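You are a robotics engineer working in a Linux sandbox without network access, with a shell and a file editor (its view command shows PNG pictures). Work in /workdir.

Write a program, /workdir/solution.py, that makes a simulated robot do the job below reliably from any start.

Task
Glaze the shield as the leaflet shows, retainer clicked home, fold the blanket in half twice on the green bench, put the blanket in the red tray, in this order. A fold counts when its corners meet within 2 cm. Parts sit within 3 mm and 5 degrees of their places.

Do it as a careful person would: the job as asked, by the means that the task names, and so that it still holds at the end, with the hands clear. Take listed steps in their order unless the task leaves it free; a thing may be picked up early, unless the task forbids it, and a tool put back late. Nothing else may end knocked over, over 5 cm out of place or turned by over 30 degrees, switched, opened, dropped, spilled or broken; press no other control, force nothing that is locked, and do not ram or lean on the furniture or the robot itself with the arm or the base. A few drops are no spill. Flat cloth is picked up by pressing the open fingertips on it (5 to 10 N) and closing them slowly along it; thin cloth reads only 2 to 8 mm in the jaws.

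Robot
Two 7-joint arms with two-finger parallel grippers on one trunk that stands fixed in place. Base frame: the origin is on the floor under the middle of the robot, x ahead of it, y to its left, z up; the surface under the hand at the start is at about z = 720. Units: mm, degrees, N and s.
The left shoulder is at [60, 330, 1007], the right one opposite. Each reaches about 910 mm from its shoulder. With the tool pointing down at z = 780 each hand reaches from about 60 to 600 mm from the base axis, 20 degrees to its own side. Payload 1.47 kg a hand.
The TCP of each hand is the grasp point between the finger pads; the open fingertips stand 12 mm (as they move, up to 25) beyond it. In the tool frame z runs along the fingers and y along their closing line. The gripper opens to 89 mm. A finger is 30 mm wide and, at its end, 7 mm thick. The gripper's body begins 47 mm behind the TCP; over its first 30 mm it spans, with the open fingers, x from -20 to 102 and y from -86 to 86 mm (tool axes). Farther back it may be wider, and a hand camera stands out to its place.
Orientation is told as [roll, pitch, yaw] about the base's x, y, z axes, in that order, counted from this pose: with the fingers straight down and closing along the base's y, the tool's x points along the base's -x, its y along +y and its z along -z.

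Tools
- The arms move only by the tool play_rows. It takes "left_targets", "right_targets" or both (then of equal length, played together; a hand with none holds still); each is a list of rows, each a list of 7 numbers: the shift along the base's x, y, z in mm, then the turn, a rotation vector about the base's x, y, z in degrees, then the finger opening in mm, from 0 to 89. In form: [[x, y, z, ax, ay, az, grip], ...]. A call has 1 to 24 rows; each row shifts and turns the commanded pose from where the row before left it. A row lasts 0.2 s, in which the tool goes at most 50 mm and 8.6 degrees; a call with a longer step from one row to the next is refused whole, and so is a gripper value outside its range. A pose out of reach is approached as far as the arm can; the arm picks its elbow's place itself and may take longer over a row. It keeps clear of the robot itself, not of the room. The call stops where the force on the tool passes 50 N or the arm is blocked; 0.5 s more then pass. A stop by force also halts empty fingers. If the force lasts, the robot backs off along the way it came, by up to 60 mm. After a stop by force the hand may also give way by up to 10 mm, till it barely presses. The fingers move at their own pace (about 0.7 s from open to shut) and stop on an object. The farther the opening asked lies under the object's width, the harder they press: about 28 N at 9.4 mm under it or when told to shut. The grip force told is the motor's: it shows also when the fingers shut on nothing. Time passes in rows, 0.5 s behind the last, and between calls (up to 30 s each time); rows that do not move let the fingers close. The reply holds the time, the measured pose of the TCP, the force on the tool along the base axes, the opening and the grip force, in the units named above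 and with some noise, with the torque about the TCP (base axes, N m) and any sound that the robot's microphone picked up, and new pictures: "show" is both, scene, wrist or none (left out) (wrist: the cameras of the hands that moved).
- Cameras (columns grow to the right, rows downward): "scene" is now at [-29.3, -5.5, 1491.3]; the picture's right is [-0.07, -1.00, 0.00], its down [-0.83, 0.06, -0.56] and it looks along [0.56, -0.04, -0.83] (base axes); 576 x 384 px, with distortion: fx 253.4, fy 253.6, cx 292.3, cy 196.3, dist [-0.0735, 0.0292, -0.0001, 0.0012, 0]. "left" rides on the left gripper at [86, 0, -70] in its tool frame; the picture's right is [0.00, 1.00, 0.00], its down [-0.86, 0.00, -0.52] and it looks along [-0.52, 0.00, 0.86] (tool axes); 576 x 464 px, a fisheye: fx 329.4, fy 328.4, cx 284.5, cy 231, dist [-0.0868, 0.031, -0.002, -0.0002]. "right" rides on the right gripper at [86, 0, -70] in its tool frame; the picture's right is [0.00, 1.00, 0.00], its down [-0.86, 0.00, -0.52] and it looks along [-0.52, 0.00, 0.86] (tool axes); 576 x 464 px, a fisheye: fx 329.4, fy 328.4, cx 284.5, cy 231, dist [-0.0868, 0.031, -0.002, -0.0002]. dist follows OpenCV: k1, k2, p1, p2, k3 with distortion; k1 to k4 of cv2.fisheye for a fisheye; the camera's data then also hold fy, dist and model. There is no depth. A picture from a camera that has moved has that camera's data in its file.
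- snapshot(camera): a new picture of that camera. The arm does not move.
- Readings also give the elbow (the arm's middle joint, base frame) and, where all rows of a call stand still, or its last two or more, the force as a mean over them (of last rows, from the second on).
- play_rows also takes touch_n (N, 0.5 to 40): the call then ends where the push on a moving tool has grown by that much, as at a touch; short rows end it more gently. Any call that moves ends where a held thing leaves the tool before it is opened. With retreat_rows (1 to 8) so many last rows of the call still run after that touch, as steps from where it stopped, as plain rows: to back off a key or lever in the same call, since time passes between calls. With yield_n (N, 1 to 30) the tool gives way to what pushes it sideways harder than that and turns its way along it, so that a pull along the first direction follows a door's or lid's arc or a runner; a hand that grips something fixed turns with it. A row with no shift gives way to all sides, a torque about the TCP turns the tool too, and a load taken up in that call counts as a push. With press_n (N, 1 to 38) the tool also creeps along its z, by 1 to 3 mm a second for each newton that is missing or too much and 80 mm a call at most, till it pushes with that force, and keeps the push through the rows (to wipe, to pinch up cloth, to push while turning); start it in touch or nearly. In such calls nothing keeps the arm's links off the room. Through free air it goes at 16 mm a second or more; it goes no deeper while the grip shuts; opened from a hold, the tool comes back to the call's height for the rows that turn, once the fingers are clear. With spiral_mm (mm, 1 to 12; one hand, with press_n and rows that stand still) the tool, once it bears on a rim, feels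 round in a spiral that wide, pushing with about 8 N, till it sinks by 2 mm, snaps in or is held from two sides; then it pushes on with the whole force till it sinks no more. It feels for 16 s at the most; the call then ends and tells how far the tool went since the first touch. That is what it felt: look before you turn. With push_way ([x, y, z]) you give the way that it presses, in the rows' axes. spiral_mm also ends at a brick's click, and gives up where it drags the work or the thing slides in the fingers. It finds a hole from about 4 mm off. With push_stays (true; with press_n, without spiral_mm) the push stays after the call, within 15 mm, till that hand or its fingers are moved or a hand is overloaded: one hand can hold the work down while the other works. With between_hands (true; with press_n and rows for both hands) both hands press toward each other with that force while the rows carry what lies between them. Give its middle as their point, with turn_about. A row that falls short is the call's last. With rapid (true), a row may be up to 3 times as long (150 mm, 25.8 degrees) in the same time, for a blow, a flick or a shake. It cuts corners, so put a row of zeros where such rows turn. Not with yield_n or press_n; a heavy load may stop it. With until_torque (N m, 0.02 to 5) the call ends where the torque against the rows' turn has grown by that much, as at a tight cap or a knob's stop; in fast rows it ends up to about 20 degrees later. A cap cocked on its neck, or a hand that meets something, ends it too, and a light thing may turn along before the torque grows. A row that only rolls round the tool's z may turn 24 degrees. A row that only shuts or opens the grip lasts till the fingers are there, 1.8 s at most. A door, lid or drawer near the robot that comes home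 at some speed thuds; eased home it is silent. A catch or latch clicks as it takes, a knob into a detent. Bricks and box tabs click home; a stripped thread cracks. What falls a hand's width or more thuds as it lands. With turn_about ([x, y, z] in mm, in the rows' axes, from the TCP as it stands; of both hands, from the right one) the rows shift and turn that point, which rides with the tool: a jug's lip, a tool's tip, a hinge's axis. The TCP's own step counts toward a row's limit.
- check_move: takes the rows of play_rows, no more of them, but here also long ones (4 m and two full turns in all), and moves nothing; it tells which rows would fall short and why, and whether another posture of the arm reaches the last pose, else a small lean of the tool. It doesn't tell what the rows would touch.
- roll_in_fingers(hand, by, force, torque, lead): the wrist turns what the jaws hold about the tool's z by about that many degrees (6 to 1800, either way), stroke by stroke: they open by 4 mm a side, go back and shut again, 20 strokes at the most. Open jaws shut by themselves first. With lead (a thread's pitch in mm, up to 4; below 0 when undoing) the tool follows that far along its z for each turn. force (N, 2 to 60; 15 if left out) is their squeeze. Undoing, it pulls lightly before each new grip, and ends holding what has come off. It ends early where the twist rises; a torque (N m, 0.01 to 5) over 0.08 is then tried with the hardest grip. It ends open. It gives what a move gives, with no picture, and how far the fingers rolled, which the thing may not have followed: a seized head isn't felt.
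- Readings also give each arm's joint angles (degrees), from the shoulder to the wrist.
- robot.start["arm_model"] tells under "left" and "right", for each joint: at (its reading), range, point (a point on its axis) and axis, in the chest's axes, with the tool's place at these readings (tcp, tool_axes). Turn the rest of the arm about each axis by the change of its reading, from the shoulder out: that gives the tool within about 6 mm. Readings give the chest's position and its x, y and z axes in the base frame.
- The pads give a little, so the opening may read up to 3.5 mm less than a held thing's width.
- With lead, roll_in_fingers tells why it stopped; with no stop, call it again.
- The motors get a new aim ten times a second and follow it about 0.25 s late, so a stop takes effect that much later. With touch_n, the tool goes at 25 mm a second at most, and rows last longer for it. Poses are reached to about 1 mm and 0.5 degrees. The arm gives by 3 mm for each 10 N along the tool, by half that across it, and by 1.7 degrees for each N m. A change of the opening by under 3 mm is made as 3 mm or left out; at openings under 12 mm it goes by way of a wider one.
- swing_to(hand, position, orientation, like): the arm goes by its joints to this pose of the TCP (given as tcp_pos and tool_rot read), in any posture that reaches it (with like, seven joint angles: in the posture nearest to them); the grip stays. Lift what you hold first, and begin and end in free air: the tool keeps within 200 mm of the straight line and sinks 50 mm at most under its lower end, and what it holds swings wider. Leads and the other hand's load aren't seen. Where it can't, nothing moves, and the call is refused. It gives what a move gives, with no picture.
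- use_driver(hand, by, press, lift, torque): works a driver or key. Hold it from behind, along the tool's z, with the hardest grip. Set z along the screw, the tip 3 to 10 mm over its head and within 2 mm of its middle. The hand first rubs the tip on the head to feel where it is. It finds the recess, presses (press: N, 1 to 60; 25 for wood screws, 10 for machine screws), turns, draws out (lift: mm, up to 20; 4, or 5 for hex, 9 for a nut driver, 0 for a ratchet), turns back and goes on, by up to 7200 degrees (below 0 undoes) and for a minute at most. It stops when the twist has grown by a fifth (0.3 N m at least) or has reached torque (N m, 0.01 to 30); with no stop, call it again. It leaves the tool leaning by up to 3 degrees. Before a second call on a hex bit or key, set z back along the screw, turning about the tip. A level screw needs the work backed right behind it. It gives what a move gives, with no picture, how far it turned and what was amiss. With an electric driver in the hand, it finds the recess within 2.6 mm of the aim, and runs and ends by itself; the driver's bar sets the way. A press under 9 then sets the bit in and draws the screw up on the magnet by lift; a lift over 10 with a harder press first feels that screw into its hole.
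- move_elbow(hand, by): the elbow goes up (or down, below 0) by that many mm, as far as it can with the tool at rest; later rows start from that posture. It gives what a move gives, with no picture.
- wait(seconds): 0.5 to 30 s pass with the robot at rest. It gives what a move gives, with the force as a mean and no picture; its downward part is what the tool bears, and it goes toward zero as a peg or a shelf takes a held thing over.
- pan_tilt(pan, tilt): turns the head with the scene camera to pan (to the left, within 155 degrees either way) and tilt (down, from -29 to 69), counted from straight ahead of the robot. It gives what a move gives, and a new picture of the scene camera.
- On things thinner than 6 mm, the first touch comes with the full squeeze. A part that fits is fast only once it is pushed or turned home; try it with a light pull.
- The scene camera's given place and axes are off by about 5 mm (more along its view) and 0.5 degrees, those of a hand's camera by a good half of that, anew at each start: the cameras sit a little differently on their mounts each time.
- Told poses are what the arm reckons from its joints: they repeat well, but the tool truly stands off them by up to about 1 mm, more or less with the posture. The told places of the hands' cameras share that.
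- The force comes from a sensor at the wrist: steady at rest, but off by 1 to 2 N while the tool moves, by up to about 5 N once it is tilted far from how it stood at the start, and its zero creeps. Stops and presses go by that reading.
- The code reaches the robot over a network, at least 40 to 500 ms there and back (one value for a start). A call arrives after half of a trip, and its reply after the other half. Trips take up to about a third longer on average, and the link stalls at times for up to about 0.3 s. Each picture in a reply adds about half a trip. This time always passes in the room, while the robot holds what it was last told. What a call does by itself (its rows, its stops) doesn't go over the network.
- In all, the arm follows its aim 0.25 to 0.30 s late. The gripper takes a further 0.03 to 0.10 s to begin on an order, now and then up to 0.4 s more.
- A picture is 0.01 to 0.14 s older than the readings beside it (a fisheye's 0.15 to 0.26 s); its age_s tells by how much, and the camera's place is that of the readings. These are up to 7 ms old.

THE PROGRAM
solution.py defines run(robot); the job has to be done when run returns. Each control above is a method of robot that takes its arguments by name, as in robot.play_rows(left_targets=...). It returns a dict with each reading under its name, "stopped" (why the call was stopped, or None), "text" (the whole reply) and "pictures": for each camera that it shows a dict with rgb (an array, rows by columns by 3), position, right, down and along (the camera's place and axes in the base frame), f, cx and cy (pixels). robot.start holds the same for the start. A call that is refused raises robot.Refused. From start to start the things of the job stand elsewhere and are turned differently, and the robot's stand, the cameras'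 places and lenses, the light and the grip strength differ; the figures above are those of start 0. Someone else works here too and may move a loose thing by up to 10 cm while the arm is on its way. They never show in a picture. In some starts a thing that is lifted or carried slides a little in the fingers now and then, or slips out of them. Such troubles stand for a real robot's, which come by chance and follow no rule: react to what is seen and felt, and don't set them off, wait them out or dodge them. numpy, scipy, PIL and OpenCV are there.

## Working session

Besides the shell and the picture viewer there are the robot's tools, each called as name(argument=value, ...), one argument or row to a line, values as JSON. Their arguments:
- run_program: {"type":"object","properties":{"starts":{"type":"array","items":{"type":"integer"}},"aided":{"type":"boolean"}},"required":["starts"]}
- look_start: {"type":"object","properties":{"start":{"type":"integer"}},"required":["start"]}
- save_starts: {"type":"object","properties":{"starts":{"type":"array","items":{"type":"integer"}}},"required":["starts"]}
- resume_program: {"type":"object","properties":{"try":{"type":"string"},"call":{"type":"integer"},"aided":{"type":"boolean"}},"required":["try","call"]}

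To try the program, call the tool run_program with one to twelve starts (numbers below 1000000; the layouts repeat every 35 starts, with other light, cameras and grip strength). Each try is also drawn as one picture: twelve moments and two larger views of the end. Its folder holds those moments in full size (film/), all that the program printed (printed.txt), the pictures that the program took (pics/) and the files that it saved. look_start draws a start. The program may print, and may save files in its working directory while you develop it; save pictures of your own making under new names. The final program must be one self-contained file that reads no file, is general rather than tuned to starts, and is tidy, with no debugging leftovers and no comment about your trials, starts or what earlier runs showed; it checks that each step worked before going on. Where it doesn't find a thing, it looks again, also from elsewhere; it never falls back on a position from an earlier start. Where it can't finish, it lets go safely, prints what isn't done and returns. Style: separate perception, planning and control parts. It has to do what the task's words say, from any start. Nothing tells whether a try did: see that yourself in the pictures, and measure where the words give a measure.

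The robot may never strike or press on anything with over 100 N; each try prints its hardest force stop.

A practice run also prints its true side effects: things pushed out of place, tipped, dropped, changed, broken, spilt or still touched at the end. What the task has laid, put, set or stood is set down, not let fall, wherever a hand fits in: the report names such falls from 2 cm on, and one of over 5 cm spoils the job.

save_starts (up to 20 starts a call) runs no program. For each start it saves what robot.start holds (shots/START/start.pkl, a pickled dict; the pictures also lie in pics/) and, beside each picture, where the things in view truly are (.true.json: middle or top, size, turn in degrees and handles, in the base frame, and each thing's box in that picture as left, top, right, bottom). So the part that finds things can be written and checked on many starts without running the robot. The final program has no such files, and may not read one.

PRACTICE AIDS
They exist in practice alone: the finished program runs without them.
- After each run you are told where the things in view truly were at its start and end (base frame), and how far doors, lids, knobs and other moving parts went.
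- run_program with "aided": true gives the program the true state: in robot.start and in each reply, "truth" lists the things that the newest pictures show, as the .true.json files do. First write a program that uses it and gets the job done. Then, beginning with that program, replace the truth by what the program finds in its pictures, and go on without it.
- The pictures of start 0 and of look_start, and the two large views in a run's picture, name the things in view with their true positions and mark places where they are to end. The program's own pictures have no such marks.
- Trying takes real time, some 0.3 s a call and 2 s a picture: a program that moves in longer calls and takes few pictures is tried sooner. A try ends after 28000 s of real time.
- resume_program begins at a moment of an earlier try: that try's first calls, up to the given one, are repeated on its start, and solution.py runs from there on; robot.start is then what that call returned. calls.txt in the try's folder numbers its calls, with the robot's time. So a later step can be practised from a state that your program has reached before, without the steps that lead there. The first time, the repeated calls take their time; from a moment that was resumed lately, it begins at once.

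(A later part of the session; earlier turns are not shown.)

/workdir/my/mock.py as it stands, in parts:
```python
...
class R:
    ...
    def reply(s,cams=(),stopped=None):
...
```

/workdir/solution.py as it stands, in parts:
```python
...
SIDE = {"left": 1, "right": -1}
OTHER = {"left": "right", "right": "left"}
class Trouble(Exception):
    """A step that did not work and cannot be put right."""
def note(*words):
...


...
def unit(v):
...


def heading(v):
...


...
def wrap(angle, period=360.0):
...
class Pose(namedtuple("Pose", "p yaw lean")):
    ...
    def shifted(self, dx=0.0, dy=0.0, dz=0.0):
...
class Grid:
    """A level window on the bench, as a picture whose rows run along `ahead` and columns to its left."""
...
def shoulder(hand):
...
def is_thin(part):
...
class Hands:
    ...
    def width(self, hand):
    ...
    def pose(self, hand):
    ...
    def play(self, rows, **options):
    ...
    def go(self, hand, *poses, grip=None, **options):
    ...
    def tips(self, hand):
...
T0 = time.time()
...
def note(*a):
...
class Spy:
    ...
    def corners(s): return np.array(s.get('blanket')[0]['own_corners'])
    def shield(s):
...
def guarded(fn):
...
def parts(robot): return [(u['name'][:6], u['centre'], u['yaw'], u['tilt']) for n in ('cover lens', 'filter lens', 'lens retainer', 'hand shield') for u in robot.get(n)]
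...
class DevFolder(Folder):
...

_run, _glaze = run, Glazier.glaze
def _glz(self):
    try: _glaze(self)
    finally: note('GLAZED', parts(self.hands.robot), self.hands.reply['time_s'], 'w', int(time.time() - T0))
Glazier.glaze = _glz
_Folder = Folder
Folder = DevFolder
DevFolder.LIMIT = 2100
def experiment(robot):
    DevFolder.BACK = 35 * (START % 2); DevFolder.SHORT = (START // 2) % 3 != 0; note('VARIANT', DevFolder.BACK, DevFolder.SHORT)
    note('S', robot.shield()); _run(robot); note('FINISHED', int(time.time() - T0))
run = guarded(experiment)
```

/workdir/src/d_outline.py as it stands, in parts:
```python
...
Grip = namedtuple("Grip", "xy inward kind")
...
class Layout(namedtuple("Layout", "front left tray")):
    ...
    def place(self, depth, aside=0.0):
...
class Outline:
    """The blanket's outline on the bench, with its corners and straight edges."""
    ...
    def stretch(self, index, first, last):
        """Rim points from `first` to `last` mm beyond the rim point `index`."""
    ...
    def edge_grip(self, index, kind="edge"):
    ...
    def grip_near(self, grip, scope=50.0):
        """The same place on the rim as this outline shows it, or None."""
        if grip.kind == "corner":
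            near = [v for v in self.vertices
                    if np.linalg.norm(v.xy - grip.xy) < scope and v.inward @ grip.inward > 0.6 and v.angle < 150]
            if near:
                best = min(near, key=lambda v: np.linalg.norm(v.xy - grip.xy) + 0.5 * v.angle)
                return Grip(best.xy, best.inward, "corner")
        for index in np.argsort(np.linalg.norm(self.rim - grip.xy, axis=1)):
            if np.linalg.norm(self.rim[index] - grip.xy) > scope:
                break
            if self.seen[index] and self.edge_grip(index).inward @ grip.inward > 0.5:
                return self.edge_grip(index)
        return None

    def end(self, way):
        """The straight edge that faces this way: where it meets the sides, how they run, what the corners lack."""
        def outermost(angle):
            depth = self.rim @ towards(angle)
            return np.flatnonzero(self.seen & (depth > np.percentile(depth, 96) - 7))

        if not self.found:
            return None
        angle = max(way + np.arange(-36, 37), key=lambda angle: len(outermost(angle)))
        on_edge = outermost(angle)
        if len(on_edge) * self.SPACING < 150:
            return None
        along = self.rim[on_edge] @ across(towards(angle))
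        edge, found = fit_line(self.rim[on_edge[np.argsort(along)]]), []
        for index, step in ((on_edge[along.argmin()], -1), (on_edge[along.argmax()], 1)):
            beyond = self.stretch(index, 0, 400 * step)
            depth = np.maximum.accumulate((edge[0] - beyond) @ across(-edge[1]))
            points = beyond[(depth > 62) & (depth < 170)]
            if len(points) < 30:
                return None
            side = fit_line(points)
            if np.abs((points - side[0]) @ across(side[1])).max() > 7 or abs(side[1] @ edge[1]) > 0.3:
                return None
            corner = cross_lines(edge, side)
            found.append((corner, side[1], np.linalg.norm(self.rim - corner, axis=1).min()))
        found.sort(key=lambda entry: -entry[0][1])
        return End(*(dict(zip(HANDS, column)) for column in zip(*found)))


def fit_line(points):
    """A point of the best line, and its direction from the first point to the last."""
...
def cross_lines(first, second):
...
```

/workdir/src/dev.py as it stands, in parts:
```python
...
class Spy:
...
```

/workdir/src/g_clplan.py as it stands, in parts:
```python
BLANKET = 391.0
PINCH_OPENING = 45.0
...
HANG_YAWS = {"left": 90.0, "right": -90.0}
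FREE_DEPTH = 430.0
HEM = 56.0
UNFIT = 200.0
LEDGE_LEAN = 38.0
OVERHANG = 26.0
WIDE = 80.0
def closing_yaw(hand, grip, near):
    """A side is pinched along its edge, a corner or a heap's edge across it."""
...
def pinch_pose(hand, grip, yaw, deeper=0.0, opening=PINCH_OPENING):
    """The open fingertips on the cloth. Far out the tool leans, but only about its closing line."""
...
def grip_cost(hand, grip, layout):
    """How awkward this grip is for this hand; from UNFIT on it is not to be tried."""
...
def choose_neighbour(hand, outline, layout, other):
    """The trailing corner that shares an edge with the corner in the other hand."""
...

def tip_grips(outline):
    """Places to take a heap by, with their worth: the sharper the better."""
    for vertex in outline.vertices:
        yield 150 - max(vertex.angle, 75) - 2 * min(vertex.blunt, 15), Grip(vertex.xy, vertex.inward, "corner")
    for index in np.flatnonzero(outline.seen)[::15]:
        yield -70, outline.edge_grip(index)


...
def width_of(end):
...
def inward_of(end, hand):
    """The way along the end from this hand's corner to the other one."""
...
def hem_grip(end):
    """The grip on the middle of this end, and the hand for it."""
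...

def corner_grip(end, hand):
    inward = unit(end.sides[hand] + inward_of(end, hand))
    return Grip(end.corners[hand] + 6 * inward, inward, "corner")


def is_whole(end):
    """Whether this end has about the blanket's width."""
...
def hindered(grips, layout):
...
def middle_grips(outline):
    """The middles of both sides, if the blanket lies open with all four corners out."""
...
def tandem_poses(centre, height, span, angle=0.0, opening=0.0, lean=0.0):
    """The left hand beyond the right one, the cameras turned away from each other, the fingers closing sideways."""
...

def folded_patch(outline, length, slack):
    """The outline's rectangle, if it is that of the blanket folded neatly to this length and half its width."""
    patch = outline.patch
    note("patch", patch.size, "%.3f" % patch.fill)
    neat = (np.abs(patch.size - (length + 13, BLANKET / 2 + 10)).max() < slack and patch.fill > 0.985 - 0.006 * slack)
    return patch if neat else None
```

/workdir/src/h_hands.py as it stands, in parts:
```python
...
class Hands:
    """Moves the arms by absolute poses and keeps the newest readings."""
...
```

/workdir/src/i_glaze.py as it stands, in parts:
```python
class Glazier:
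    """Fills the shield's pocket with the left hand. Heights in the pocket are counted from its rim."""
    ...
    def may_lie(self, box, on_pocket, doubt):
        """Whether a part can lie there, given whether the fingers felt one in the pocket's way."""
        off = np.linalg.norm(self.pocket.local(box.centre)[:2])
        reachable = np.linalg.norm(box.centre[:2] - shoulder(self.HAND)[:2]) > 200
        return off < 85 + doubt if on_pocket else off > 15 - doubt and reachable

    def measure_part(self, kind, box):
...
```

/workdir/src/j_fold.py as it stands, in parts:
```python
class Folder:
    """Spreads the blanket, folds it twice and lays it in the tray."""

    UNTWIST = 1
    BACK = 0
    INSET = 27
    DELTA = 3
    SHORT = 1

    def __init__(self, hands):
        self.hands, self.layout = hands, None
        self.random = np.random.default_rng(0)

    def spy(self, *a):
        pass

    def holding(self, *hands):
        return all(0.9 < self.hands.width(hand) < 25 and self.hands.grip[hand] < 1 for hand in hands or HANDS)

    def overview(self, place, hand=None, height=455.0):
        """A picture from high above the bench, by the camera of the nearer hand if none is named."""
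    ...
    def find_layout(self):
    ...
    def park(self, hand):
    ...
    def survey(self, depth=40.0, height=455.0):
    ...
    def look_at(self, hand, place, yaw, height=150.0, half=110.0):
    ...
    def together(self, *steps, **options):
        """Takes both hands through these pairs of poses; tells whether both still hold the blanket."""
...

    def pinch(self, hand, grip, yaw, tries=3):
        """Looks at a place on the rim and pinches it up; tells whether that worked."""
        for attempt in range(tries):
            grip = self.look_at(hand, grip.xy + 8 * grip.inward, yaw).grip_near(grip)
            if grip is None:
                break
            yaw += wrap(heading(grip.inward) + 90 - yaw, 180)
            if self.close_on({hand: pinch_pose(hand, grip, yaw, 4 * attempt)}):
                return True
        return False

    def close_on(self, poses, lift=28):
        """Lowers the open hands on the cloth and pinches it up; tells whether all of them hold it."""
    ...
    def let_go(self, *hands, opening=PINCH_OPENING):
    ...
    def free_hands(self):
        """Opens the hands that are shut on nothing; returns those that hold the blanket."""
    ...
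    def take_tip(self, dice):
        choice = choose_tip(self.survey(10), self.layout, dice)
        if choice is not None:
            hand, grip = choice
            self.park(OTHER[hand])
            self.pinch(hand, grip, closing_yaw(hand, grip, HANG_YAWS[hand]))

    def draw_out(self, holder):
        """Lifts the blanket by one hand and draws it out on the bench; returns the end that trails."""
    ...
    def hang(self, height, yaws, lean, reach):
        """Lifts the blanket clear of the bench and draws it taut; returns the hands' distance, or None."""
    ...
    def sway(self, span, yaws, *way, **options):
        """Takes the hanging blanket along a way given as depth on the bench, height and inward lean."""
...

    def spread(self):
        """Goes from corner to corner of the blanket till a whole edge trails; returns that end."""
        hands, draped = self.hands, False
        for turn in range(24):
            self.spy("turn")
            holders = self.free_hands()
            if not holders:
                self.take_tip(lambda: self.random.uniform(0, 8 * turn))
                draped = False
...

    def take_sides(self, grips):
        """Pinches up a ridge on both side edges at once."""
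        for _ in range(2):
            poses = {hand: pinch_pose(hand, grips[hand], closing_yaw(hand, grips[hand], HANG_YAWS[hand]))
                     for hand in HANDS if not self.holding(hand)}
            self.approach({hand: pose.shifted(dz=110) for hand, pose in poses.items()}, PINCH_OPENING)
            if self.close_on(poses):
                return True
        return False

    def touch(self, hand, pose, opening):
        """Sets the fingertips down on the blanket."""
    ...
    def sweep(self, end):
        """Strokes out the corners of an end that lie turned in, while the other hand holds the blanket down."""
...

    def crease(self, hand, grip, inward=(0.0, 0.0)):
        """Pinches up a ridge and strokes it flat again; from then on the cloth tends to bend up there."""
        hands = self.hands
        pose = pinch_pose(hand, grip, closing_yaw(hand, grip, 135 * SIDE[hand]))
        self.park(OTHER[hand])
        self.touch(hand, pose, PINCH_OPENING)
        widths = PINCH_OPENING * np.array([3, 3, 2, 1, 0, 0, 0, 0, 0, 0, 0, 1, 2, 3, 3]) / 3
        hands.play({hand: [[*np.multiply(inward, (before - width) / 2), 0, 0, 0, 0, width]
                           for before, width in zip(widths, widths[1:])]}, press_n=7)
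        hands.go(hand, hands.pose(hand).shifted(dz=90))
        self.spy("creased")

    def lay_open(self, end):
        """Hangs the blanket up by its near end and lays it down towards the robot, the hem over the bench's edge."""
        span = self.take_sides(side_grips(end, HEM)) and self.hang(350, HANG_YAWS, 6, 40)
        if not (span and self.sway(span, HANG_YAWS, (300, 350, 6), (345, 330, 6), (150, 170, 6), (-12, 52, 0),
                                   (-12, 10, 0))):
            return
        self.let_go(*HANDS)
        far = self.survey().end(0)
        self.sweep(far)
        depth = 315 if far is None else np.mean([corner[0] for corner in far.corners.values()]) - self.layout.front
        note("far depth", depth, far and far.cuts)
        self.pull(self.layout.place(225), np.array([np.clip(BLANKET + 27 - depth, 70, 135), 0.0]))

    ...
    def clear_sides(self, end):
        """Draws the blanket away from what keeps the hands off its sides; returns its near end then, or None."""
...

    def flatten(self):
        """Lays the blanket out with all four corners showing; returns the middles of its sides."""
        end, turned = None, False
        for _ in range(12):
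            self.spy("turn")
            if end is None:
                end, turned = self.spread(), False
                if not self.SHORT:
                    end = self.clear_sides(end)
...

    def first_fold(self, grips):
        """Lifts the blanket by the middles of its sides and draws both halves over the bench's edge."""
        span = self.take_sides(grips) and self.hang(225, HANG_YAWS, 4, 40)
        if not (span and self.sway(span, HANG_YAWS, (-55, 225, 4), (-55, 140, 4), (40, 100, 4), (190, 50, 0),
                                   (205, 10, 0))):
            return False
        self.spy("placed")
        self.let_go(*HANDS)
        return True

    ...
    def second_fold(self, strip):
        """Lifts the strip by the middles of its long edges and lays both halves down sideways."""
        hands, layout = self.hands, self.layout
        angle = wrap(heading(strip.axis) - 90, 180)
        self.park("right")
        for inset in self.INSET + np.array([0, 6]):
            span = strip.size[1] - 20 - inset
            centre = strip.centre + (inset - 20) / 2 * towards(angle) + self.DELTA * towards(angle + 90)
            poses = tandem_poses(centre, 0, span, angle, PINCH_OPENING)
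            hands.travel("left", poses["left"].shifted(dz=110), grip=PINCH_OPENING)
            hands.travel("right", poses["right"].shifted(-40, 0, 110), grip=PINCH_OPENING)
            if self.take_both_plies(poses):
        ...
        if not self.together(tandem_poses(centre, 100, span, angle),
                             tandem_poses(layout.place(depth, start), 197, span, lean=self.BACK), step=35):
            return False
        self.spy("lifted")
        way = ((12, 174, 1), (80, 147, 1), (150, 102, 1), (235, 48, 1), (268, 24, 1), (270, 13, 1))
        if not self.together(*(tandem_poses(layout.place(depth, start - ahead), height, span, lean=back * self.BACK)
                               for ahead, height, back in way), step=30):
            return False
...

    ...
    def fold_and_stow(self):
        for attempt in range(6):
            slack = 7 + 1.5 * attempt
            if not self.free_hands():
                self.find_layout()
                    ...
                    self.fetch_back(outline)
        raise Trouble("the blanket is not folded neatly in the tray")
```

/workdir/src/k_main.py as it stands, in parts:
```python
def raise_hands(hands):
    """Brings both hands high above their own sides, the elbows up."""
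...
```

```bash
cd /workdir && rm -rf src_bak_038 && cp -r src src_bak_038 && python3 - <<'E'
import re
def sub(path, old, new, count=1):
    s=open(path).read()
    assert s.count(old)>=1, (path, old)
    assert count!=1 or s.count(old)==1, (path, old, s.count(old))
    open(path,'w').write(s.replace(old,new))
G='src/i_glaze.py'; F='src/j_fold.py'; P='src/g_clplan.py'; O='src/d_outline.py'
sub(G,'''        reachable = np.linalg.norm(box.centre[:2] - shoulder(self.HAND)[:2]) > 200
        return off < 85 + doubt if on_pocket else off > 15 - doubt and reachable
''','''        unseated = off > 15 - doubt or abs(wrap(box.yaw - self.pocket.yaw, 180)) > 15 or not is_thin(box)
        reachable = np.linalg.norm(box.centre[:2] - shoulder(self.HAND)[:2]) > 200
        return off < 85 + doubt if on_pocket else unseated and reachable
''')
sub(O,'''                return self.edge_grip(index)
        return None
''','''                return self.edge_grip(index, "side" if grip.kind == "side" else "edge")
        return None
''')
sub(P,'''def tip_grips(outline):''','''def edge_beside(outline, corner, other, distance):
    """A grip this far from a corner, on the edge that leads away from the other hand."""
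    index = np.linalg.norm(outline.rim - corner.xy, axis=1).argmin()
    grips = [outline.edge_grip(index + way * int(distance / outline.SPACING), "side") for way in (-1, 1)]
    return max(grips, key=lambda grip: np.linalg.norm(grip.xy - other[:2]))


def tip_grips(outline):''')
sub(P,'''def corner_grip(end, hand):
    inward = unit(end.sides[hand] + inward_of(end, hand))
    return Grip(end.corners[hand] + 6 * inward, inward, "corner")


''','')
sub(P,'''HEM = 56.0
''','''ONE_PLY = 2.95
HEM = 56.0
''')
s=open(P).read(); i=s.index('def folded_patch')
open(P,'w').write(s[:i]+'''def folded_patch(outline, length, slack):
    """The outline's rectangle, if it is that of the blanket folded neatly to this length and half its width."""
    if not outline.found:
        return None
    patch = outline.patch
    note("patch", patch.size, "%.3f" % patch.fill)
    excess = np.abs(patch.size - (1.02 * length + 6, BLANKET / 2 + 10)) / (0.6 + 0.8 * length / BLANKET, 1)
    return patch if excess.max() < slack and patch.fill > 0.985 - 0.0055 * slack else None
''')
sub(F,'''    UNTWIST = 1
    BACK = 0
    INSET = 27
    DELTA = 3
    SHORT = 1
''','''    PATIENCE = 3600.0
''')
sub(F,'''    def pinch(self, hand, grip, yaw, tries=3):
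        """Looks at a place on the rim and pinches it up; tells whether that worked."""
        for attempt in range(tries):
            grip = self.look_at(hand, grip.xy + 8 * grip.inward, yaw).grip_near(grip)
            if grip is None:
                break
            yaw += wrap(heading(grip.inward) + 90 - yaw, 180)
            if self.close_on({hand: pinch_pose(hand, grip, yaw, 4 * attempt)}):
                return True
        return False
''','''    def pinch(self, hand, grip):
        """Looks at a place on the rim and pinches it up; tells whether that worked."""
        yaw = closing_yaw(hand, grip, HANG_YAWS[hand])
        for deeper in (0, 4, 8):
            grip = self.look_at(hand, grip.xy + 8 * grip.inward, yaw).grip_near(grip)
            if grip is None:
                break
            yaw += wrap(closing_yaw(hand, grip, yaw) - yaw, 180)
            if self.close_on({hand: pinch_pose(hand, grip, yaw, deeper)}):
                return True
        return False

    def pinch_one_ply(self, hand, corner, outline):
        """Pinches up a corner; where a second ply comes with it, the upper ply's edge beside it instead."""
        held = self.pinch(hand, corner)
        for distance in (80, 130):
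            if held and self.hands.width(hand) > ONE_PLY:
                grip = edge_beside(outline, corner, self.hands.tips(OTHER[hand]), distance)
                note("peel", grip.xy, grip_cost(hand, grip, self.layout))
                if grip_cost(hand, grip, self.layout) < UNFIT:
                    self.let_go(hand)
                    held = self.pinch(hand, grip)
        return held
''')
sub(F,'''            self.pinch(hand, grip, closing_yaw(hand, grip, HANG_YAWS[hand]))
''','''            self.pinch(hand, grip)
''')
s=open(F).read(); i=s.index('    def spread(self)'); j=s.index('    def take_sides')
open(F,'w').write(s[:i]+'''    def drape(self, yaws):
        """Hangs the blanket between the hands and draws it over the bench's edge; tells whether both kept it."""
        span = self.hang(390, yaws, 30, 130)
        way = (-55, 390, 30), (-55, 240, 30), (60, 180, 30), (345, 120, 25), (375, 30, 12)
        return bool(span) and self.sway(span, yaws, *way)

    def spread(self):
        """Goes from corner to corner of the blanket till a whole edge trails; returns that end."""
        hands, draped = self.hands, False
        for turn in itertools.count():
            self.mind_time()
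            holders = self.free_hands()
            if not holders:
                self.take_tip(lambda: self.random.uniform(0, 8 * turn))
                draped = False
                continue
            holder, free, corner = holders[0], OTHER[holders[0]], None
            if draped:
                view = self.overview(self.layout.place(20, 60 * SIDE[free]), free, 370)
                outline = Outline(view, Grid(self.layout.place(200), (250, 300), 1.25), self.layout)
                end = outline.end(180)
                corner = choose_neighbour(free, outline, self.layout, hands.tips(holder))
                self.spy("survey", outline, [] if corner is None else [corner])
                note("end", width_of(end))
                if is_whole(end):
                    self.let_go(holder)
                    return end
            if corner is None:
                tip = self.draw_out(holder)
                draped = tip is not None and self.pinch(free, tip) and self.drape(HANG_YAWS)
            else:
                untwisted = {**HANG_YAWS, holder: 270.0 * SIDE[holder]}
                draped = self.pinch_one_ply(free, corner, outline) and self.drape(untwisted)
            if draped:
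                self.let_go(free if corner is None else holder)

'''+s[j:])
sub(F,'''    def holding(self, *hands):
''','''    def mind_time(self):
        self.spy("turn")
        if self.hands.reply["time_s"] > self.PATIENCE:
            raise Trouble("the blanket could not be folded neatly in time")

    def holding(self, *hands):
''')
s=open(F).read(); i=s.index('    def crease(self'); j=s.index('    def lay_open')
open(F,'w').write(s[:i]+'''    def crease(self, hand, grip):
        """Pinches up a ridge and strokes it flat again; from then on the cloth tends to bend up there."""
        hands = self.hands
        self.park(OTHER[hand])
        self.touch(hand, pinch_pose(hand, grip, closing_yaw(hand, grip, 135 * SIDE[hand])), PINCH_OPENING)
        thirds = (3, 2, 1, 0, 0, 0, 0, 0, 0, 0, 1, 2, 3, 3)
        hands.play({hand: [[0] * 6 + [PINCH_OPENING * third / 3] for third in thirds]}, press_n=7)
        hands.go(hand, hands.pose(hand).shifted(dz=90))

'''+s[j:])
s=open(F).read(); i=s.index('    def flatten(self'); j=s.index('    def first_fold')
open(F,'w').write(s[:i]+'''    def lies_flat(self, corner):
        """Looks at the near left corner from outside, from where a tip that stands up seems to be missing."""
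        self.park("right")
        view = self.overview(corner + (-20, 110), "left", 300)
        outline = Outline(view, Grid(self.layout.place(230), (290, 380), 1.25), self.layout)
        end = outline.end(180)
        self.spy("survey", outline)
        note("ear", end and end.cuts)
        return end is None or end.cuts["left"] < 11.5

    def flatten(self):
        """Lays the blanket out with all four corners showing; returns the middles of its sides."""
        end, turned = None, False
        while True:
            self.mind_time()
            end = self.clear_sides(end)
            if end is None:
                end, turned = self.spread(), False
                continue
            if not turned:
                self.crease(*hem_grip(end))
            (self.lay_open if turned else self.turn_over)(end)
            end, turned = None, not turned
            if self.free_hands():
                continue
            outline = self.survey()
            if not turned and self.sweep(outline.end(180)):
                outline = self.survey()
            end, grips = outline.end(180), None if turned else middle_grips(outline)
            if grips and not hindered(grips, self.layout) and self.lies_flat(end.corners["left"]):
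                return grips

'''+s[j:])
sub(F,'for inset in self.INSET + np.array([0, 6]):','for inset in (27, 33):')
sub(F,'self.DELTA * towards','3 * towards')
sub(F,'lean=self.BACK), step=35)','lean=TRAIL_LEAN), step=35)')
sub(F,'''        way = ((12, 174, 1), (80, 147, 1), (150, 102, 1), (235, 48, 1), (268, 24, 1), (270, 13, 1))
        if not self.together(*(tandem_poses(layout.place(depth, start - ahead), height, span, lean=back * self.BACK)
                               for ahead, height, back in way), step=30):''','''        way = (12, 174), (80, 147), (150, 102), (235, 48), (268, 24), (270, 13)
        if not self.together(*(tandem_poses(layout.place(depth, start - ahead), height, span, lean=TRAIL_LEAN)
                               for ahead, height in way), step=30):''')
sub(P,'LEDGE_LEAN = 38.0\n','TRAIL_LEAN = 35.0\nLEDGE_LEAN = 38.0\n')
sub(F,'''        for attempt in range(6):
            slack = 7 + 1.5 * attempt
''','''        for attempt in itertools.count():
            slack = 7.5 + 0.5 * attempt
''')
sub(F,'''        raise Trouble("the blanket is not folded neatly in the tray")
''','')
open('src/x_20.py','w').write('''
_run, _glaze = run, Glazier.glaze
def _glz(self):
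    try: _glaze(self)
    finally: note('GLAZED', parts(self.hands.robot), self.hands.reply['time_s'], 'w', int(time.time() - T0))
Glazier.glaze = _glz
_Folder = Folder
Folder = DevFolder
DevFolder.LIMIT = 2500
def experiment(robot):
    note('S', robot.shield()); _run(robot); note('FINISHED', int(time.time() - T0))
run = guarded(experiment)
''')
E
cat mk.sh; ./mk.sh x_20; cat my/mock.py | head -80; python3 -m pyflakes solution.py 2>&1 | head
```

```text
#!/bin/bash
# mk.sh experiment : builds a development solution
cd /workdir/src; cat a_head.py b_cam.py e_parts.py d_outline.py f_reach.py g_glplan.py g_clplan.py h_hands.py i_glaze.py j_fold.py k_main.py dev.py x_a.py $1.py > ../solution.py
cd ..; python3 -c "import ast;ast.parse(open('solution.py').read())"
"""crude mock robot for catching python errors: python3 mock.py [start]"""
import sys, os, numpy as np, cv2, json, importlib.util, pickle
from scipy.spatial.transform import Rotation as Ro
START=int(sys.argv[1]) if len(sys.argv)>1 else 0
d='/tmp/mock_start%d'%START; os.system('rm -rf %s; mkdir -p %s'%(d,d)); os.chdir(d)
sp=importlib.util.spec_from_file_location('s','/workdir/solution.py'); m=importlib.util.module_from_spec(sp); sp.loader.exec_module(m)
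st=pickle.load(open('/workdir/shots/0/start.pkl','rb'))
S=np.array([[656,315],[756,465],[706,265]][START%3],float)
class Refused(Exception): pass
def rect(c,yaw,l,w,z): return m.Box.level(m.at(c,z),yaw,(l,w,0)).point(np.array([[1,1,0],[-1,1,0],[-1,-1,0],[1,-1,0]])*[l/2,w/2,0])
class R:
    Refused=Refused
    def __init__(s):
        s.log=[]; s.t=0; s.P={h:m.Pose(st[h+'_tcp_pos'],0) for h in m.HANDS}; s.g={h:89. for h in m.HANDS}; s.w=dict(s.g); s.held={}
        B=lambda k,o,z,y:[k,m.Box.level(m.at(S+o,z),y,m.PART_SIZE[k])]
        s.parts=[B('cover',(-271,-95),733,5),B('cover',(-271,75),733,-7),B('filter',(-271,-10),733.5,0),B('retainer',(-230,-200),726.5,40)]
        x0=S[0]-361; yc=S[1]-355; s.o=np.array([x0,yc])
        s.shapes=[np.array(p,float)+s.o for p in ([(170,-90),(260,-130),(400,-60),(330,110),(200,80)],[(380,-200),(130,0),(380,210)],[(15,-195),(405,-195),(405,195),(15,195)])]
        s.cloth=s.shapes.pop(0); s.two=False; s.stage=0
        s.start=s.reply(['left','right','scene'])
    def pic(s,c):
        d={k:v for k,v in st['pictures'][c].items()}
        if c!='scene':
            A=s.P[c].axes; d['position']=s.P[c].p+A@[86,0,-70]; d['right']=A@[0,1,0]; d['down']=A@[-.856,0,-.517]; d['along']=A@[-.517,0,.856]
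        v=m.View(d); im=np.zeros(v.rgb.shape,np.uint8); im[:]=(120,105,88)
        def poly(P,col,a=1):
            Q=np.concatenate([np.linspace(p,q,30) for p,q in zip(P,np.roll(P,-1,0))]); uv=v.project(Q)
            o=im.copy(); cv2.fillPoly(o,[np.round(np.clip(uv,-2000,2000)*16).astype(np.int32)],col,cv2.LINE_AA,4); im[:]=im*(1-a)+o*a
        poly(rect(S+(-11,-335),0,700,1200,720),(85,97,71)); poly(rect(S,0,380,230,722),(100,55,42)); poly(rect(S,0,362,205,745),(45,43,40))
        poly(rect(S+(-99,0),90,115,57,744),(115,108,95)); poly(rect(S+(-99,0),90,109,51,744),(95,50,38))
        poly(rect(S+(-271,-10),0,70,200,726),(150,105,65)); poly(rect(S+(-96,-725),0,270,270,724),(140,45,32)); poly(rect(S+(-96,-725),0,270,270,755),(140,45,32))
        poly(np.array([[S[0]+70,S[1]-781,720],[S[0]+70,S[1]-361,720],[S[0]+150,S[1]-361,985],[S[0]+150,S[1]-781,985]]),(200,195,180))
        cl=s.cloth
        if s.two and min(s.P[h].p[2] for h in m.HANDS)>1000:
            a,b=s.P['left'].p,s.P['right'].p; poly(np.array([a,b,b-[0,0,340],a-[0,0,340]]),(160,95,47))
        else:
            poly(np.c_[cl,np.full(len(cl),722.)],(160,95,47))
        for k,b in sorted(s.parts,key=lambda p:p[1].centre[2]):
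            q=np.array([[1,1,1],[-1,1,1],[-1,-1,1],[1,-1,1]])*b.size/2
            if k=='retainer':
                for z in np.linspace(-1,1,6):
                    for c_,hs in (((0,21.5),(54,3.5)),((0,-21.5),(54,3.5)),((50.5,0),(3.5,25)),((-50.5,0),(3.5,25))): poly(b.point(np.array([[1,1,0],[-1,1,0],[-1,-1,0],[1,-1,0]])*[*hs,0]+[*c_,6.5*z]),(200,160,55))
            else: poly(b.point(q),(28,55,32) if k=='filter' else (115,130,135),1 if k=='filter' else .6)
        d['rgb']=im; return d
    def reply(s,cams=(),stopped=None):
        r=dict(time_s=s.t,stopped=stopped,text='',heard='snap' if s.t>60 else None,pictures={c:s.pic(c) for c in cams},sound='click')
        for h in m.HANDS:
            P=s.P[h]; r[h+'_tcp_pos']=P.p.round(1).tolist(); r[h+'_tool_rot']=Ro.from_matrix(P.axes@m.TOOL_DOWN).as_euler('xyz',degrees=True).round(1).tolist()
            q7=m.SIDE[h]*(P.yaw-m.middle_yaw(h,P.p))
            if abs(q7)>176 and s.t>0: print('q7',h,round(q7),s.t)
            if not m.within_reach(h,P.shifted(*(-12*m.unit(P.p-m.shoulder(h))))): print('reach',h,P.p,s.t)
            r[h+'_joint angles']=[0]*6+[q7]; r[h+'_force']=[0,0,0]; r[h+'_ft_torque']=[0,0,0]; r[h+'_grip_width']=s.w[h]; r[h+'_gripper_force']=0
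        r['truth']=[dict(name=k+' lens',centre=b.centre.tolist(),yaw=0,tilt=0) for k,b in s.parts]+[dict(name='lens retainer',centre=s.parts[3][1].centre.tolist(),yaw=40,tilt=0),dict(name='blanket tray',top=[S[0]-96,S[1]-725,724]),dict(name='blanket',own_corners=[[0,0,0]]*4,lies_open=0,corners=[],top_z=0,centre=[*s.cloth.mean(0),0])]
        return r
    def play_rows(s,left_targets=None,right_targets=None,show=None,rapid=False,touch_n=None,press_n=None,**k):
        T={h:t for h,t in (('left',left_targets),('right',right_targets)) if t is not None}; stop=None
        assert len({len(t) for t in T.values()})==1
        for h,rows in T.items():
            assert 1<=len(rows)<=24,len(rows)
            for r in rows:
                assert np.linalg.norm(r[:3])<=(150 if rapid else 50) and np.linalg.norm(r[3:6])<=(25.8 if rapid else 8.6) and 0<=r[6]<=89,r
                P=s.P[h]; s.P[h]=P=m.Pose.of(P.p+r[:3],m.turn(r[3:6])@P.axes,P.yaw); tip=P.p+P.axes[:,2]*m.tip_reach(s.w[h])
                if h in s.held and s.held[h]!='cloth': s.held[h][0][1]=m.in_room(P,s.held[h][1])
                if r[6]<s.g[h] and h not in s.held and tip[2]<760:
                    for p in s.parts:
                        if r[6]<50 and s.g[h]>=50 and np.linalg.norm(p[1].centre-tip)<10: s.held[h]=(p,m.in_tool(P,p[1]))
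                    if r[6]<3 and (press_n or s.stage>=5 and tip[2]<728): s.held[h]='cloth'; s.two=len(s.held)==2
                if r[6]>s.g[h] and h in s.held and r[6]>(50 if s.held[h]!='cloth' else 5):
                    if s.held.pop(h)=='cloth' and (s.two or s.stage>=5):
                        s.stage+=1; s.two=False
                        if s.shapes: s.cloth=s.shapes.pop(0)
                        elif s.stage==3: pass
                        elif s.stage==4: s.cloth=np.array([(35,-195),(230,-195),(230,195),(35,195)])+s.o
                        elif s.stage==5: s.cloth=np.array([(115,-165),(310,-165),(310,30),(115,30)])+s.o
                        elif tip[1]<S[1]-700: s.cloth=rect(S+(-96,-725),0,195,195,0)[:,:2]
                s.g[h]=r[6]; s.w[h]=r[6] if h not in s.held else 3.2 if s.held[h]=='cloth' else 50
                if tip[2]<722 and (touch_n or press_n): s.P[h]=P.shifted(dz=722-tip[2]); stop='touch' if touch_n else None
                elif tip[2]<718: print('ram',h,tip,s.t)
                if touch_n and h in s.held and s.held[h]!='cloth':
                    b=s.held[h][0][1]; fl=max([733]+[p[1].centre[2]+p[1].size[2]/2 for p in s.parts if p is not s.held[h][0] and np.linalg.norm((p[1].centre-b.centre)[:2])<9]); gap=b.centre[2]-b.size[2]/2-fl
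python3.13: No module named pyflakes
```

```bash
cd /workdir && python3 - <<'E'
def sub(path, old, new):
    s=open(path).read(); assert s.count(old)==1, (path, old, s.count(old)); open(path,'w').write(s.replace(old,new))
F='src/j_fold.py'; O='src/d_outline.py'
sub(F,'''        view = self.overview(corner + (-20, 110), "left", 300)
        outline = Outline(view, Grid(self.layout.place(230), (290, 380), 1.25), self.layout)
        end = outline.end(180)
        self.spy("survey", outline)
        note("ear", end and end.cuts)
        return end is None or end.cuts["left"] < 11.5
''','''        outline = Outline(self.overview(corner + (-50, 50), "left", 190), Grid(corner, 170, 1.0), self.layout)
        self.spy("survey", outline)
        note("ear", outline.found and outline.cut_at(corner))
        return outline.found and outline.cut_at(corner) < 10.5
''')
sub(O,'''    def end(self, way):''','''    def cut_at(self, corner):
        """How far the rim stays from the point where the edges beside this corner would meet."""
        index = np.linalg.norm(self.rim - corner, axis=1).argmin()
        meet = cross_lines(*(fit_line(self.stretch(index, way * 40, way * 100)) for way in (-1, 1)))
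        return np.linalg.norm(self.rim - meet, axis=1).min()

    def end(self, way):''')
E
./mk.sh x_20; sed -n 80,200p my/mock.py; timeout 300 python3 my/mock.py 0 2>&1 | tail -30 | cut -c1-200
```

```text
                    b=s.held[h][0][1]; fl=max([733]+[p[1].centre[2]+p[1].size[2]/2 for p in s.parts if p is not s.held[h][0] and np.linalg.norm((p[1].centre-b.centre)[:2])<9]); gap=b.centre[2]-b.size[2]/2-fl
                    if gap<0: s.P[h]=P.shifted(dz=-gap); s.held[h][0][1]=m.in_room(s.P[h],s.held[h][1]); stop='touch'
                if touch_n and h not in s.held and np.linalg.norm(tip[:2]-S-(-99,0))<9:
                    fl=max([733]+[p[1].centre[2]+p[1].size[2]/2 for p in s.parts if np.linalg.norm((p[1].centre-tip)[:2])<9])
                    if tip[2]<fl and s.w[h]<45: s.P[h]=P.shifted(dz=fl-tip[2]); stop='touch'
                if stop: break
            s.log.append((s.t,h,s.P[h]))
        s.t+=.2*len(rows)+.7
        return s.reply(list(T) if show=='wrist' else ['scene'] if show=='scene' else list(T)+['scene'] if show=='both' else [],stop)
    def move_elbow(s, hand, by): return s.play_rows(**{hand + '_targets': [[0]*6+[40]]})
    def swing_to(s,hand,position,orientation,like=None):
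        s.P[hand]=m.Pose.of(position,Ro.from_euler('xyz',orientation,degrees=True).as_matrix()@m.TOOL_DOWN,m.middle_yaw(hand,position)+m.SIDE[hand]*like[6]); s.t+=3; return s.reply()
    def snapshot(s,camera): return dict(pictures={camera:s.pic(camera)},text='taken')
    def pan_tilt(s,pan,tilt): return s.reply(['scene'])
r=R(); m.run(r); pickle.dump([(t,h,p.p,p.axes,p.yaw) for t,h,p in r.log],open('poses.pkl','wb')); print('time',r.t); os.system('cut -c1-220 log.txt | tail -%s'%(sys.argv[2] if len(sys.argv)>2 else 40))
pinch [('right', [426.0, -139.0, 743.0], [0.0, 0.0], 3.2)]
together None [3.2, 3.2]
together None [3.2, 3.2]
stretched 439.89
together None [3.2, 3.2]
## survey call 1817 t 3512.10 w 52 [[0, 0, 0], [0, 0, 0], [0, 0, 0], [0, 0, 0]] [0, 0, 0, 0, 0, 0] [198.8 197.5] 0.99
end 196.25
pinch [('left', [432.0, -183.0, 743.0], [0.0, 0.0], 3.2)]
peel [ 410.  -126.5] 0.00
pinch [('left', [426.0, -127.0, 743.0], [0.0, 0.0], 3.2)]
peel [410.  -77.3] 0.00
pinch [('left', [426.0, -77.0, 743.0], [0.0, 0.0], 3.2)]
together None [3.2, 3.2]
together None [3.2, 3.2]
stretched 422.39
together None [3.2, 3.2]
## survey call 1842 t 3561.20 w 52 [[0, 0, 0], [0, 0, 0], [0, 0, 0], [0, 0, 0]] [0, 0, 0, 0, 0, 0] [198.8 198.8] 0.99
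end 196.25
pinch [('right', [433.0, -33.0, 743.0], [0.0, 0.0], 3.2)]
peel [409.  -89.8] 0.00
pinch [('right', [426.0, -89.0, 743.0], [0.0, 0.0], 3.2)]
peel [ 409.3 -139.7] 0.00
pinch [('right', [426.0, -141.0, 743.0], [0.0, 0.0], 3.2)]
together None [3.2, 3.2]
together None [3.2, 3.2]
stretched 439.89
together None [3.2, 3.2]
FINISHED 52
Not done: folding the blanket and laying it in the tray (the blanket could not be folded neatly in time)
time 3610.599999999977
```

```bash
cd /workdir && grep -n "^ear\|^square\|^ROUND\|CRASH\|^patch" /tmp/mock_start0/log.txt | head -20
```

```text
71:square [196.5 196.5 196.5 195.8] [1.3 1.5 1.9 1.5]
```

```bash
cd /workdir && sed -e 's/^r=R(); m.run(r).*$//' my/mock.py > /tmp/mk2.py && cat >> /tmp/mk2.py <<'E'
r=R(); r.cloth=r.shapes[-1]; r.shapes=[r.cloth]*3
r=m.Spy(r); H=m.Hands(r); m.raise_hands(H); F=m.Folder(H); F.find_layout(); o=F.survey(); e=o.end(180); print(e); print(F.lies_flat(e.corners['left'])); F.crease(*m.hem_grip(e)); print(F.flatten())
os.system('tail -20 log.txt | cut -c1-200')
E
python3 /tmp/mk2.py 0 2>&1 | tail -30 | cut -c1-220
```

```text
None
Traceback (most recent call last):
  File "/tmp/mk2.py", line 96, in <module>
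    r=m.Spy(r); H=m.Hands(r); m.raise_hands(H); F=m.Folder(H); F.find_layout(); o=F.survey(); e=o.end(180); print(e); print(F.lies_flat(e.corners['left'])); F.crease(*m.hem_grip(e)); print(F.flatten())
                                                                                                                                        ^^^^^^^^^
AttributeError: 'NoneType' object has no attribute 'corners'
```

```bash
cd /workdir && sed -i 's/e=o.end(180); print(e);/print(F.layout, o.area, o.patch); cv2.imwrite("\/workdir\/my\/a.png", m.draw(o)); e=o.end(180); print(e);/' /tmp/mk2.py && python3 /tmp/mk2.py 0 2>&1 | head -5 | cut -c1-400; cat src/b_cam.py | sed -n 60,102p
```

```text
Layout(front=np.float64(293.99999999999994), left=np.float64(101.5), tray=Patch(centre=array([ 561., -409.]), axis=array([0., 1.]), size=array([270., 270.]), fill=np.float64(0.9860498285212238))) 143889.75 Patch(centre=array([505.2, -39.5]), axis=array([-1.,  0.]), size=array([396. , 394.5]), fill=np.float64(0.9210594538541307))
None
Traceback (most recent call last):
  File "/tmp/mk2.py", line 96, in <module>
    r=m.Spy(r); H=m.Hands(r); m.raise_hands(H); F=m.Folder(H); F.find_layout(); o=F.survey(); print(F.layout, o.area, o.patch); cv2.imwrite("/workdir/my/a.png", m.draw(o)); e=o.end(180); print(e); print(F.lies_flat(e.corners['left'])); F.crease(*m.hem_grip(e)); print(F.flatten())

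    def top(self, grid, z, image=None):
        return self.sample(grid.points(z), image)


def hues(rgb, blur=0.8):
    """Log ratios of red to green and of green to blue, and the brightness."""
    soft = cv2.GaussianBlur(rgb, (0, 0), blur) + 3.0
    logs = np.log(soft)
    return logs[..., 0] - logs[..., 1], logs[..., 1] - logs[..., 2], soft.max(-1)


def colour_classes(rgb):
    """Masks of the bench's, the blanket's, the tray's, the mat's and the retainer's colours."""
    rg, gb, bright = hues(rgb)
    lit = bright > 22
    green = lit & (rg < 0.02) & (gb > 0.14) & (gb < 0.6)
    if green.sum() > 0.03 * green.size:
        rg = rg - np.clip(np.median(rg[green]) + 0.13, -0.1, 0.1)
        gb = gb - np.clip(np.median(gb[green]) - 0.31, -0.1, 0.1)
        lit = bright > np.where(rg > 0.2, 0.55, 0.35) * np.median(bright[green])
    yellow = lit & (gb > 0.75) & (rg < 0.42) & (gb > 0.45 + 2.2 * rg)
    red = lit & (rg > 0.75) & (gb < 0.62 * rg)
    mat = lit & (rg > 0.36) & (rg <= 0.75) & (gb < 0.62 * rg)
    cloth = lit & (rg > 0.2) & (rg + gb > 0.56) & ~yellow & ~red & ~mat
    bench = lit & (rg <= 0.2) & (gb - rg > 0.22) & (gb < 0.75)
    return dict(bench=bench, cloth=cloth, red=red, mat=mat, yellow=yellow)


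def disc(radius):
    size = 2 * int(round(radius)) + 1
    return cv2.getStructuringElement(cv2.MORPH_ELLIPSE, (size, size))


def largest_blob(mask):
    labels, count = ndimage.label(mask)
    if not count:
        return mask
    return labels == 1 + np.argmax(np.bincount(labels.ravel())[1:])
```

View /workdir/my/a.png

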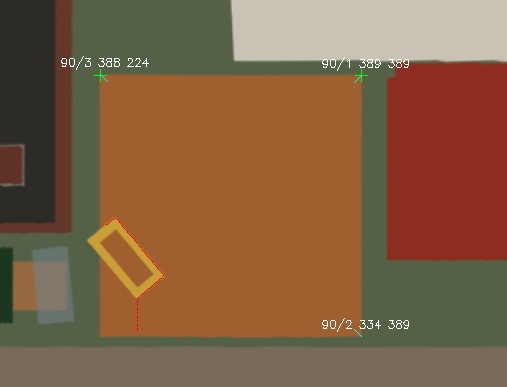

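```bash
cd /workdir && sed -i 's/^r=R(); r.cloth=/r=R(); [p.__setitem__(1,p[1]._replace(centre=p[1].centre+(0,900,0))) for p in r.parts]; r.cloth=/' /tmp/mk2.py && python3 /tmp/mk2.py 0 2>&1 | tail -24 | cut -c1-200
```

```text
together None [3.2, 3.2]
## survey call 34 t 73.00 w 1 [[0, 0, 0], [0, 0, 0], [0, 0, 0], [0, 0, 0]] [0, 0, 0, 0, 0, 0] [395.  393.7] 0.99
end 391.04
pinch [('left', [366.0, 139.0, 743.0], [0.0, 0.0], 3.2), ('right', [365.0, -220.0, 743.0], [0.0, 0.0], 3.2)]
together None [3.2, 3.2]
together None [3.2, 3.2]
stretched 391.20
together None [3.2, 3.2]
## survey call 55 t 111.30 w 1 [[0, 0, 0], [0, 0, 0], [0, 0, 0], [0, 0, 0]] [0, 0, 0, 0, 0, 0] [396. 393.] 0.99
pinch [('left', [366.0, 140.0, 743.0], [0.0, 0.0], 3.2), ('right', [365.0, -219.0, 743.0], [0.0, 0.0], 3.2)]
together None [3.2, 3.2]
together None [3.2, 3.2]
stretched 391.40
together None [3.2, 3.2]
## survey call 68 t 135.40 w 2 [[0, 0, 0], [0, 0, 0], [0, 0, 0], [0, 0, 0]] [0, 0, 0, 0, 0, 0] [396. 393.] 0.99
far depth 407.01 {'left': np.float64(1.4624611036789024), 'right': np.float64(0.9271741090225897)}
## survey call 76 t 149.00 w 2 [[0, 0, 0], [0, 0, 0], [0, 0, 0], [0, 0, 0]] [0, 0, 0, 0, 0, 0] [396. 393.] 0.99
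square [391.5 391.5 391.3 391.8] [1.5 1.5 1.5 0.9]
## survey call 78 t 153.20 w 2 [[0, 0, 0], [0, 0, 0], [0, 0, 0], [0, 0, 0]] [0, 0, 0, 0, 0, 0] [171. 170.] 1.00
ear 1.32
Layout(front=np.float64(293.99999999999994), left=np.float64(200.3), tray=Patch(centre=array([ 561. , -410.2]), axis=array([0., 1.]), size=array([270., 270.]), fill=np.float64(0.9883955085940801))) 15
End(corners={'left': array([309.7, 156.1]), 'right': array([ 309.2, -235.4])}, sides={'left': array([1., 0.]), 'right': array([1., 0.])}, cuts={'left': np.float64(1.5589822735323027), 'right': np.floa
True
{'left': Grip(xy=array([503.3, 156.1]), inward=array([-0., -1.]), kind='side'), 'right': Grip(xy=array([ 503.2, -235.4]), inward=array([-0.,  1.]), kind='side')}
```

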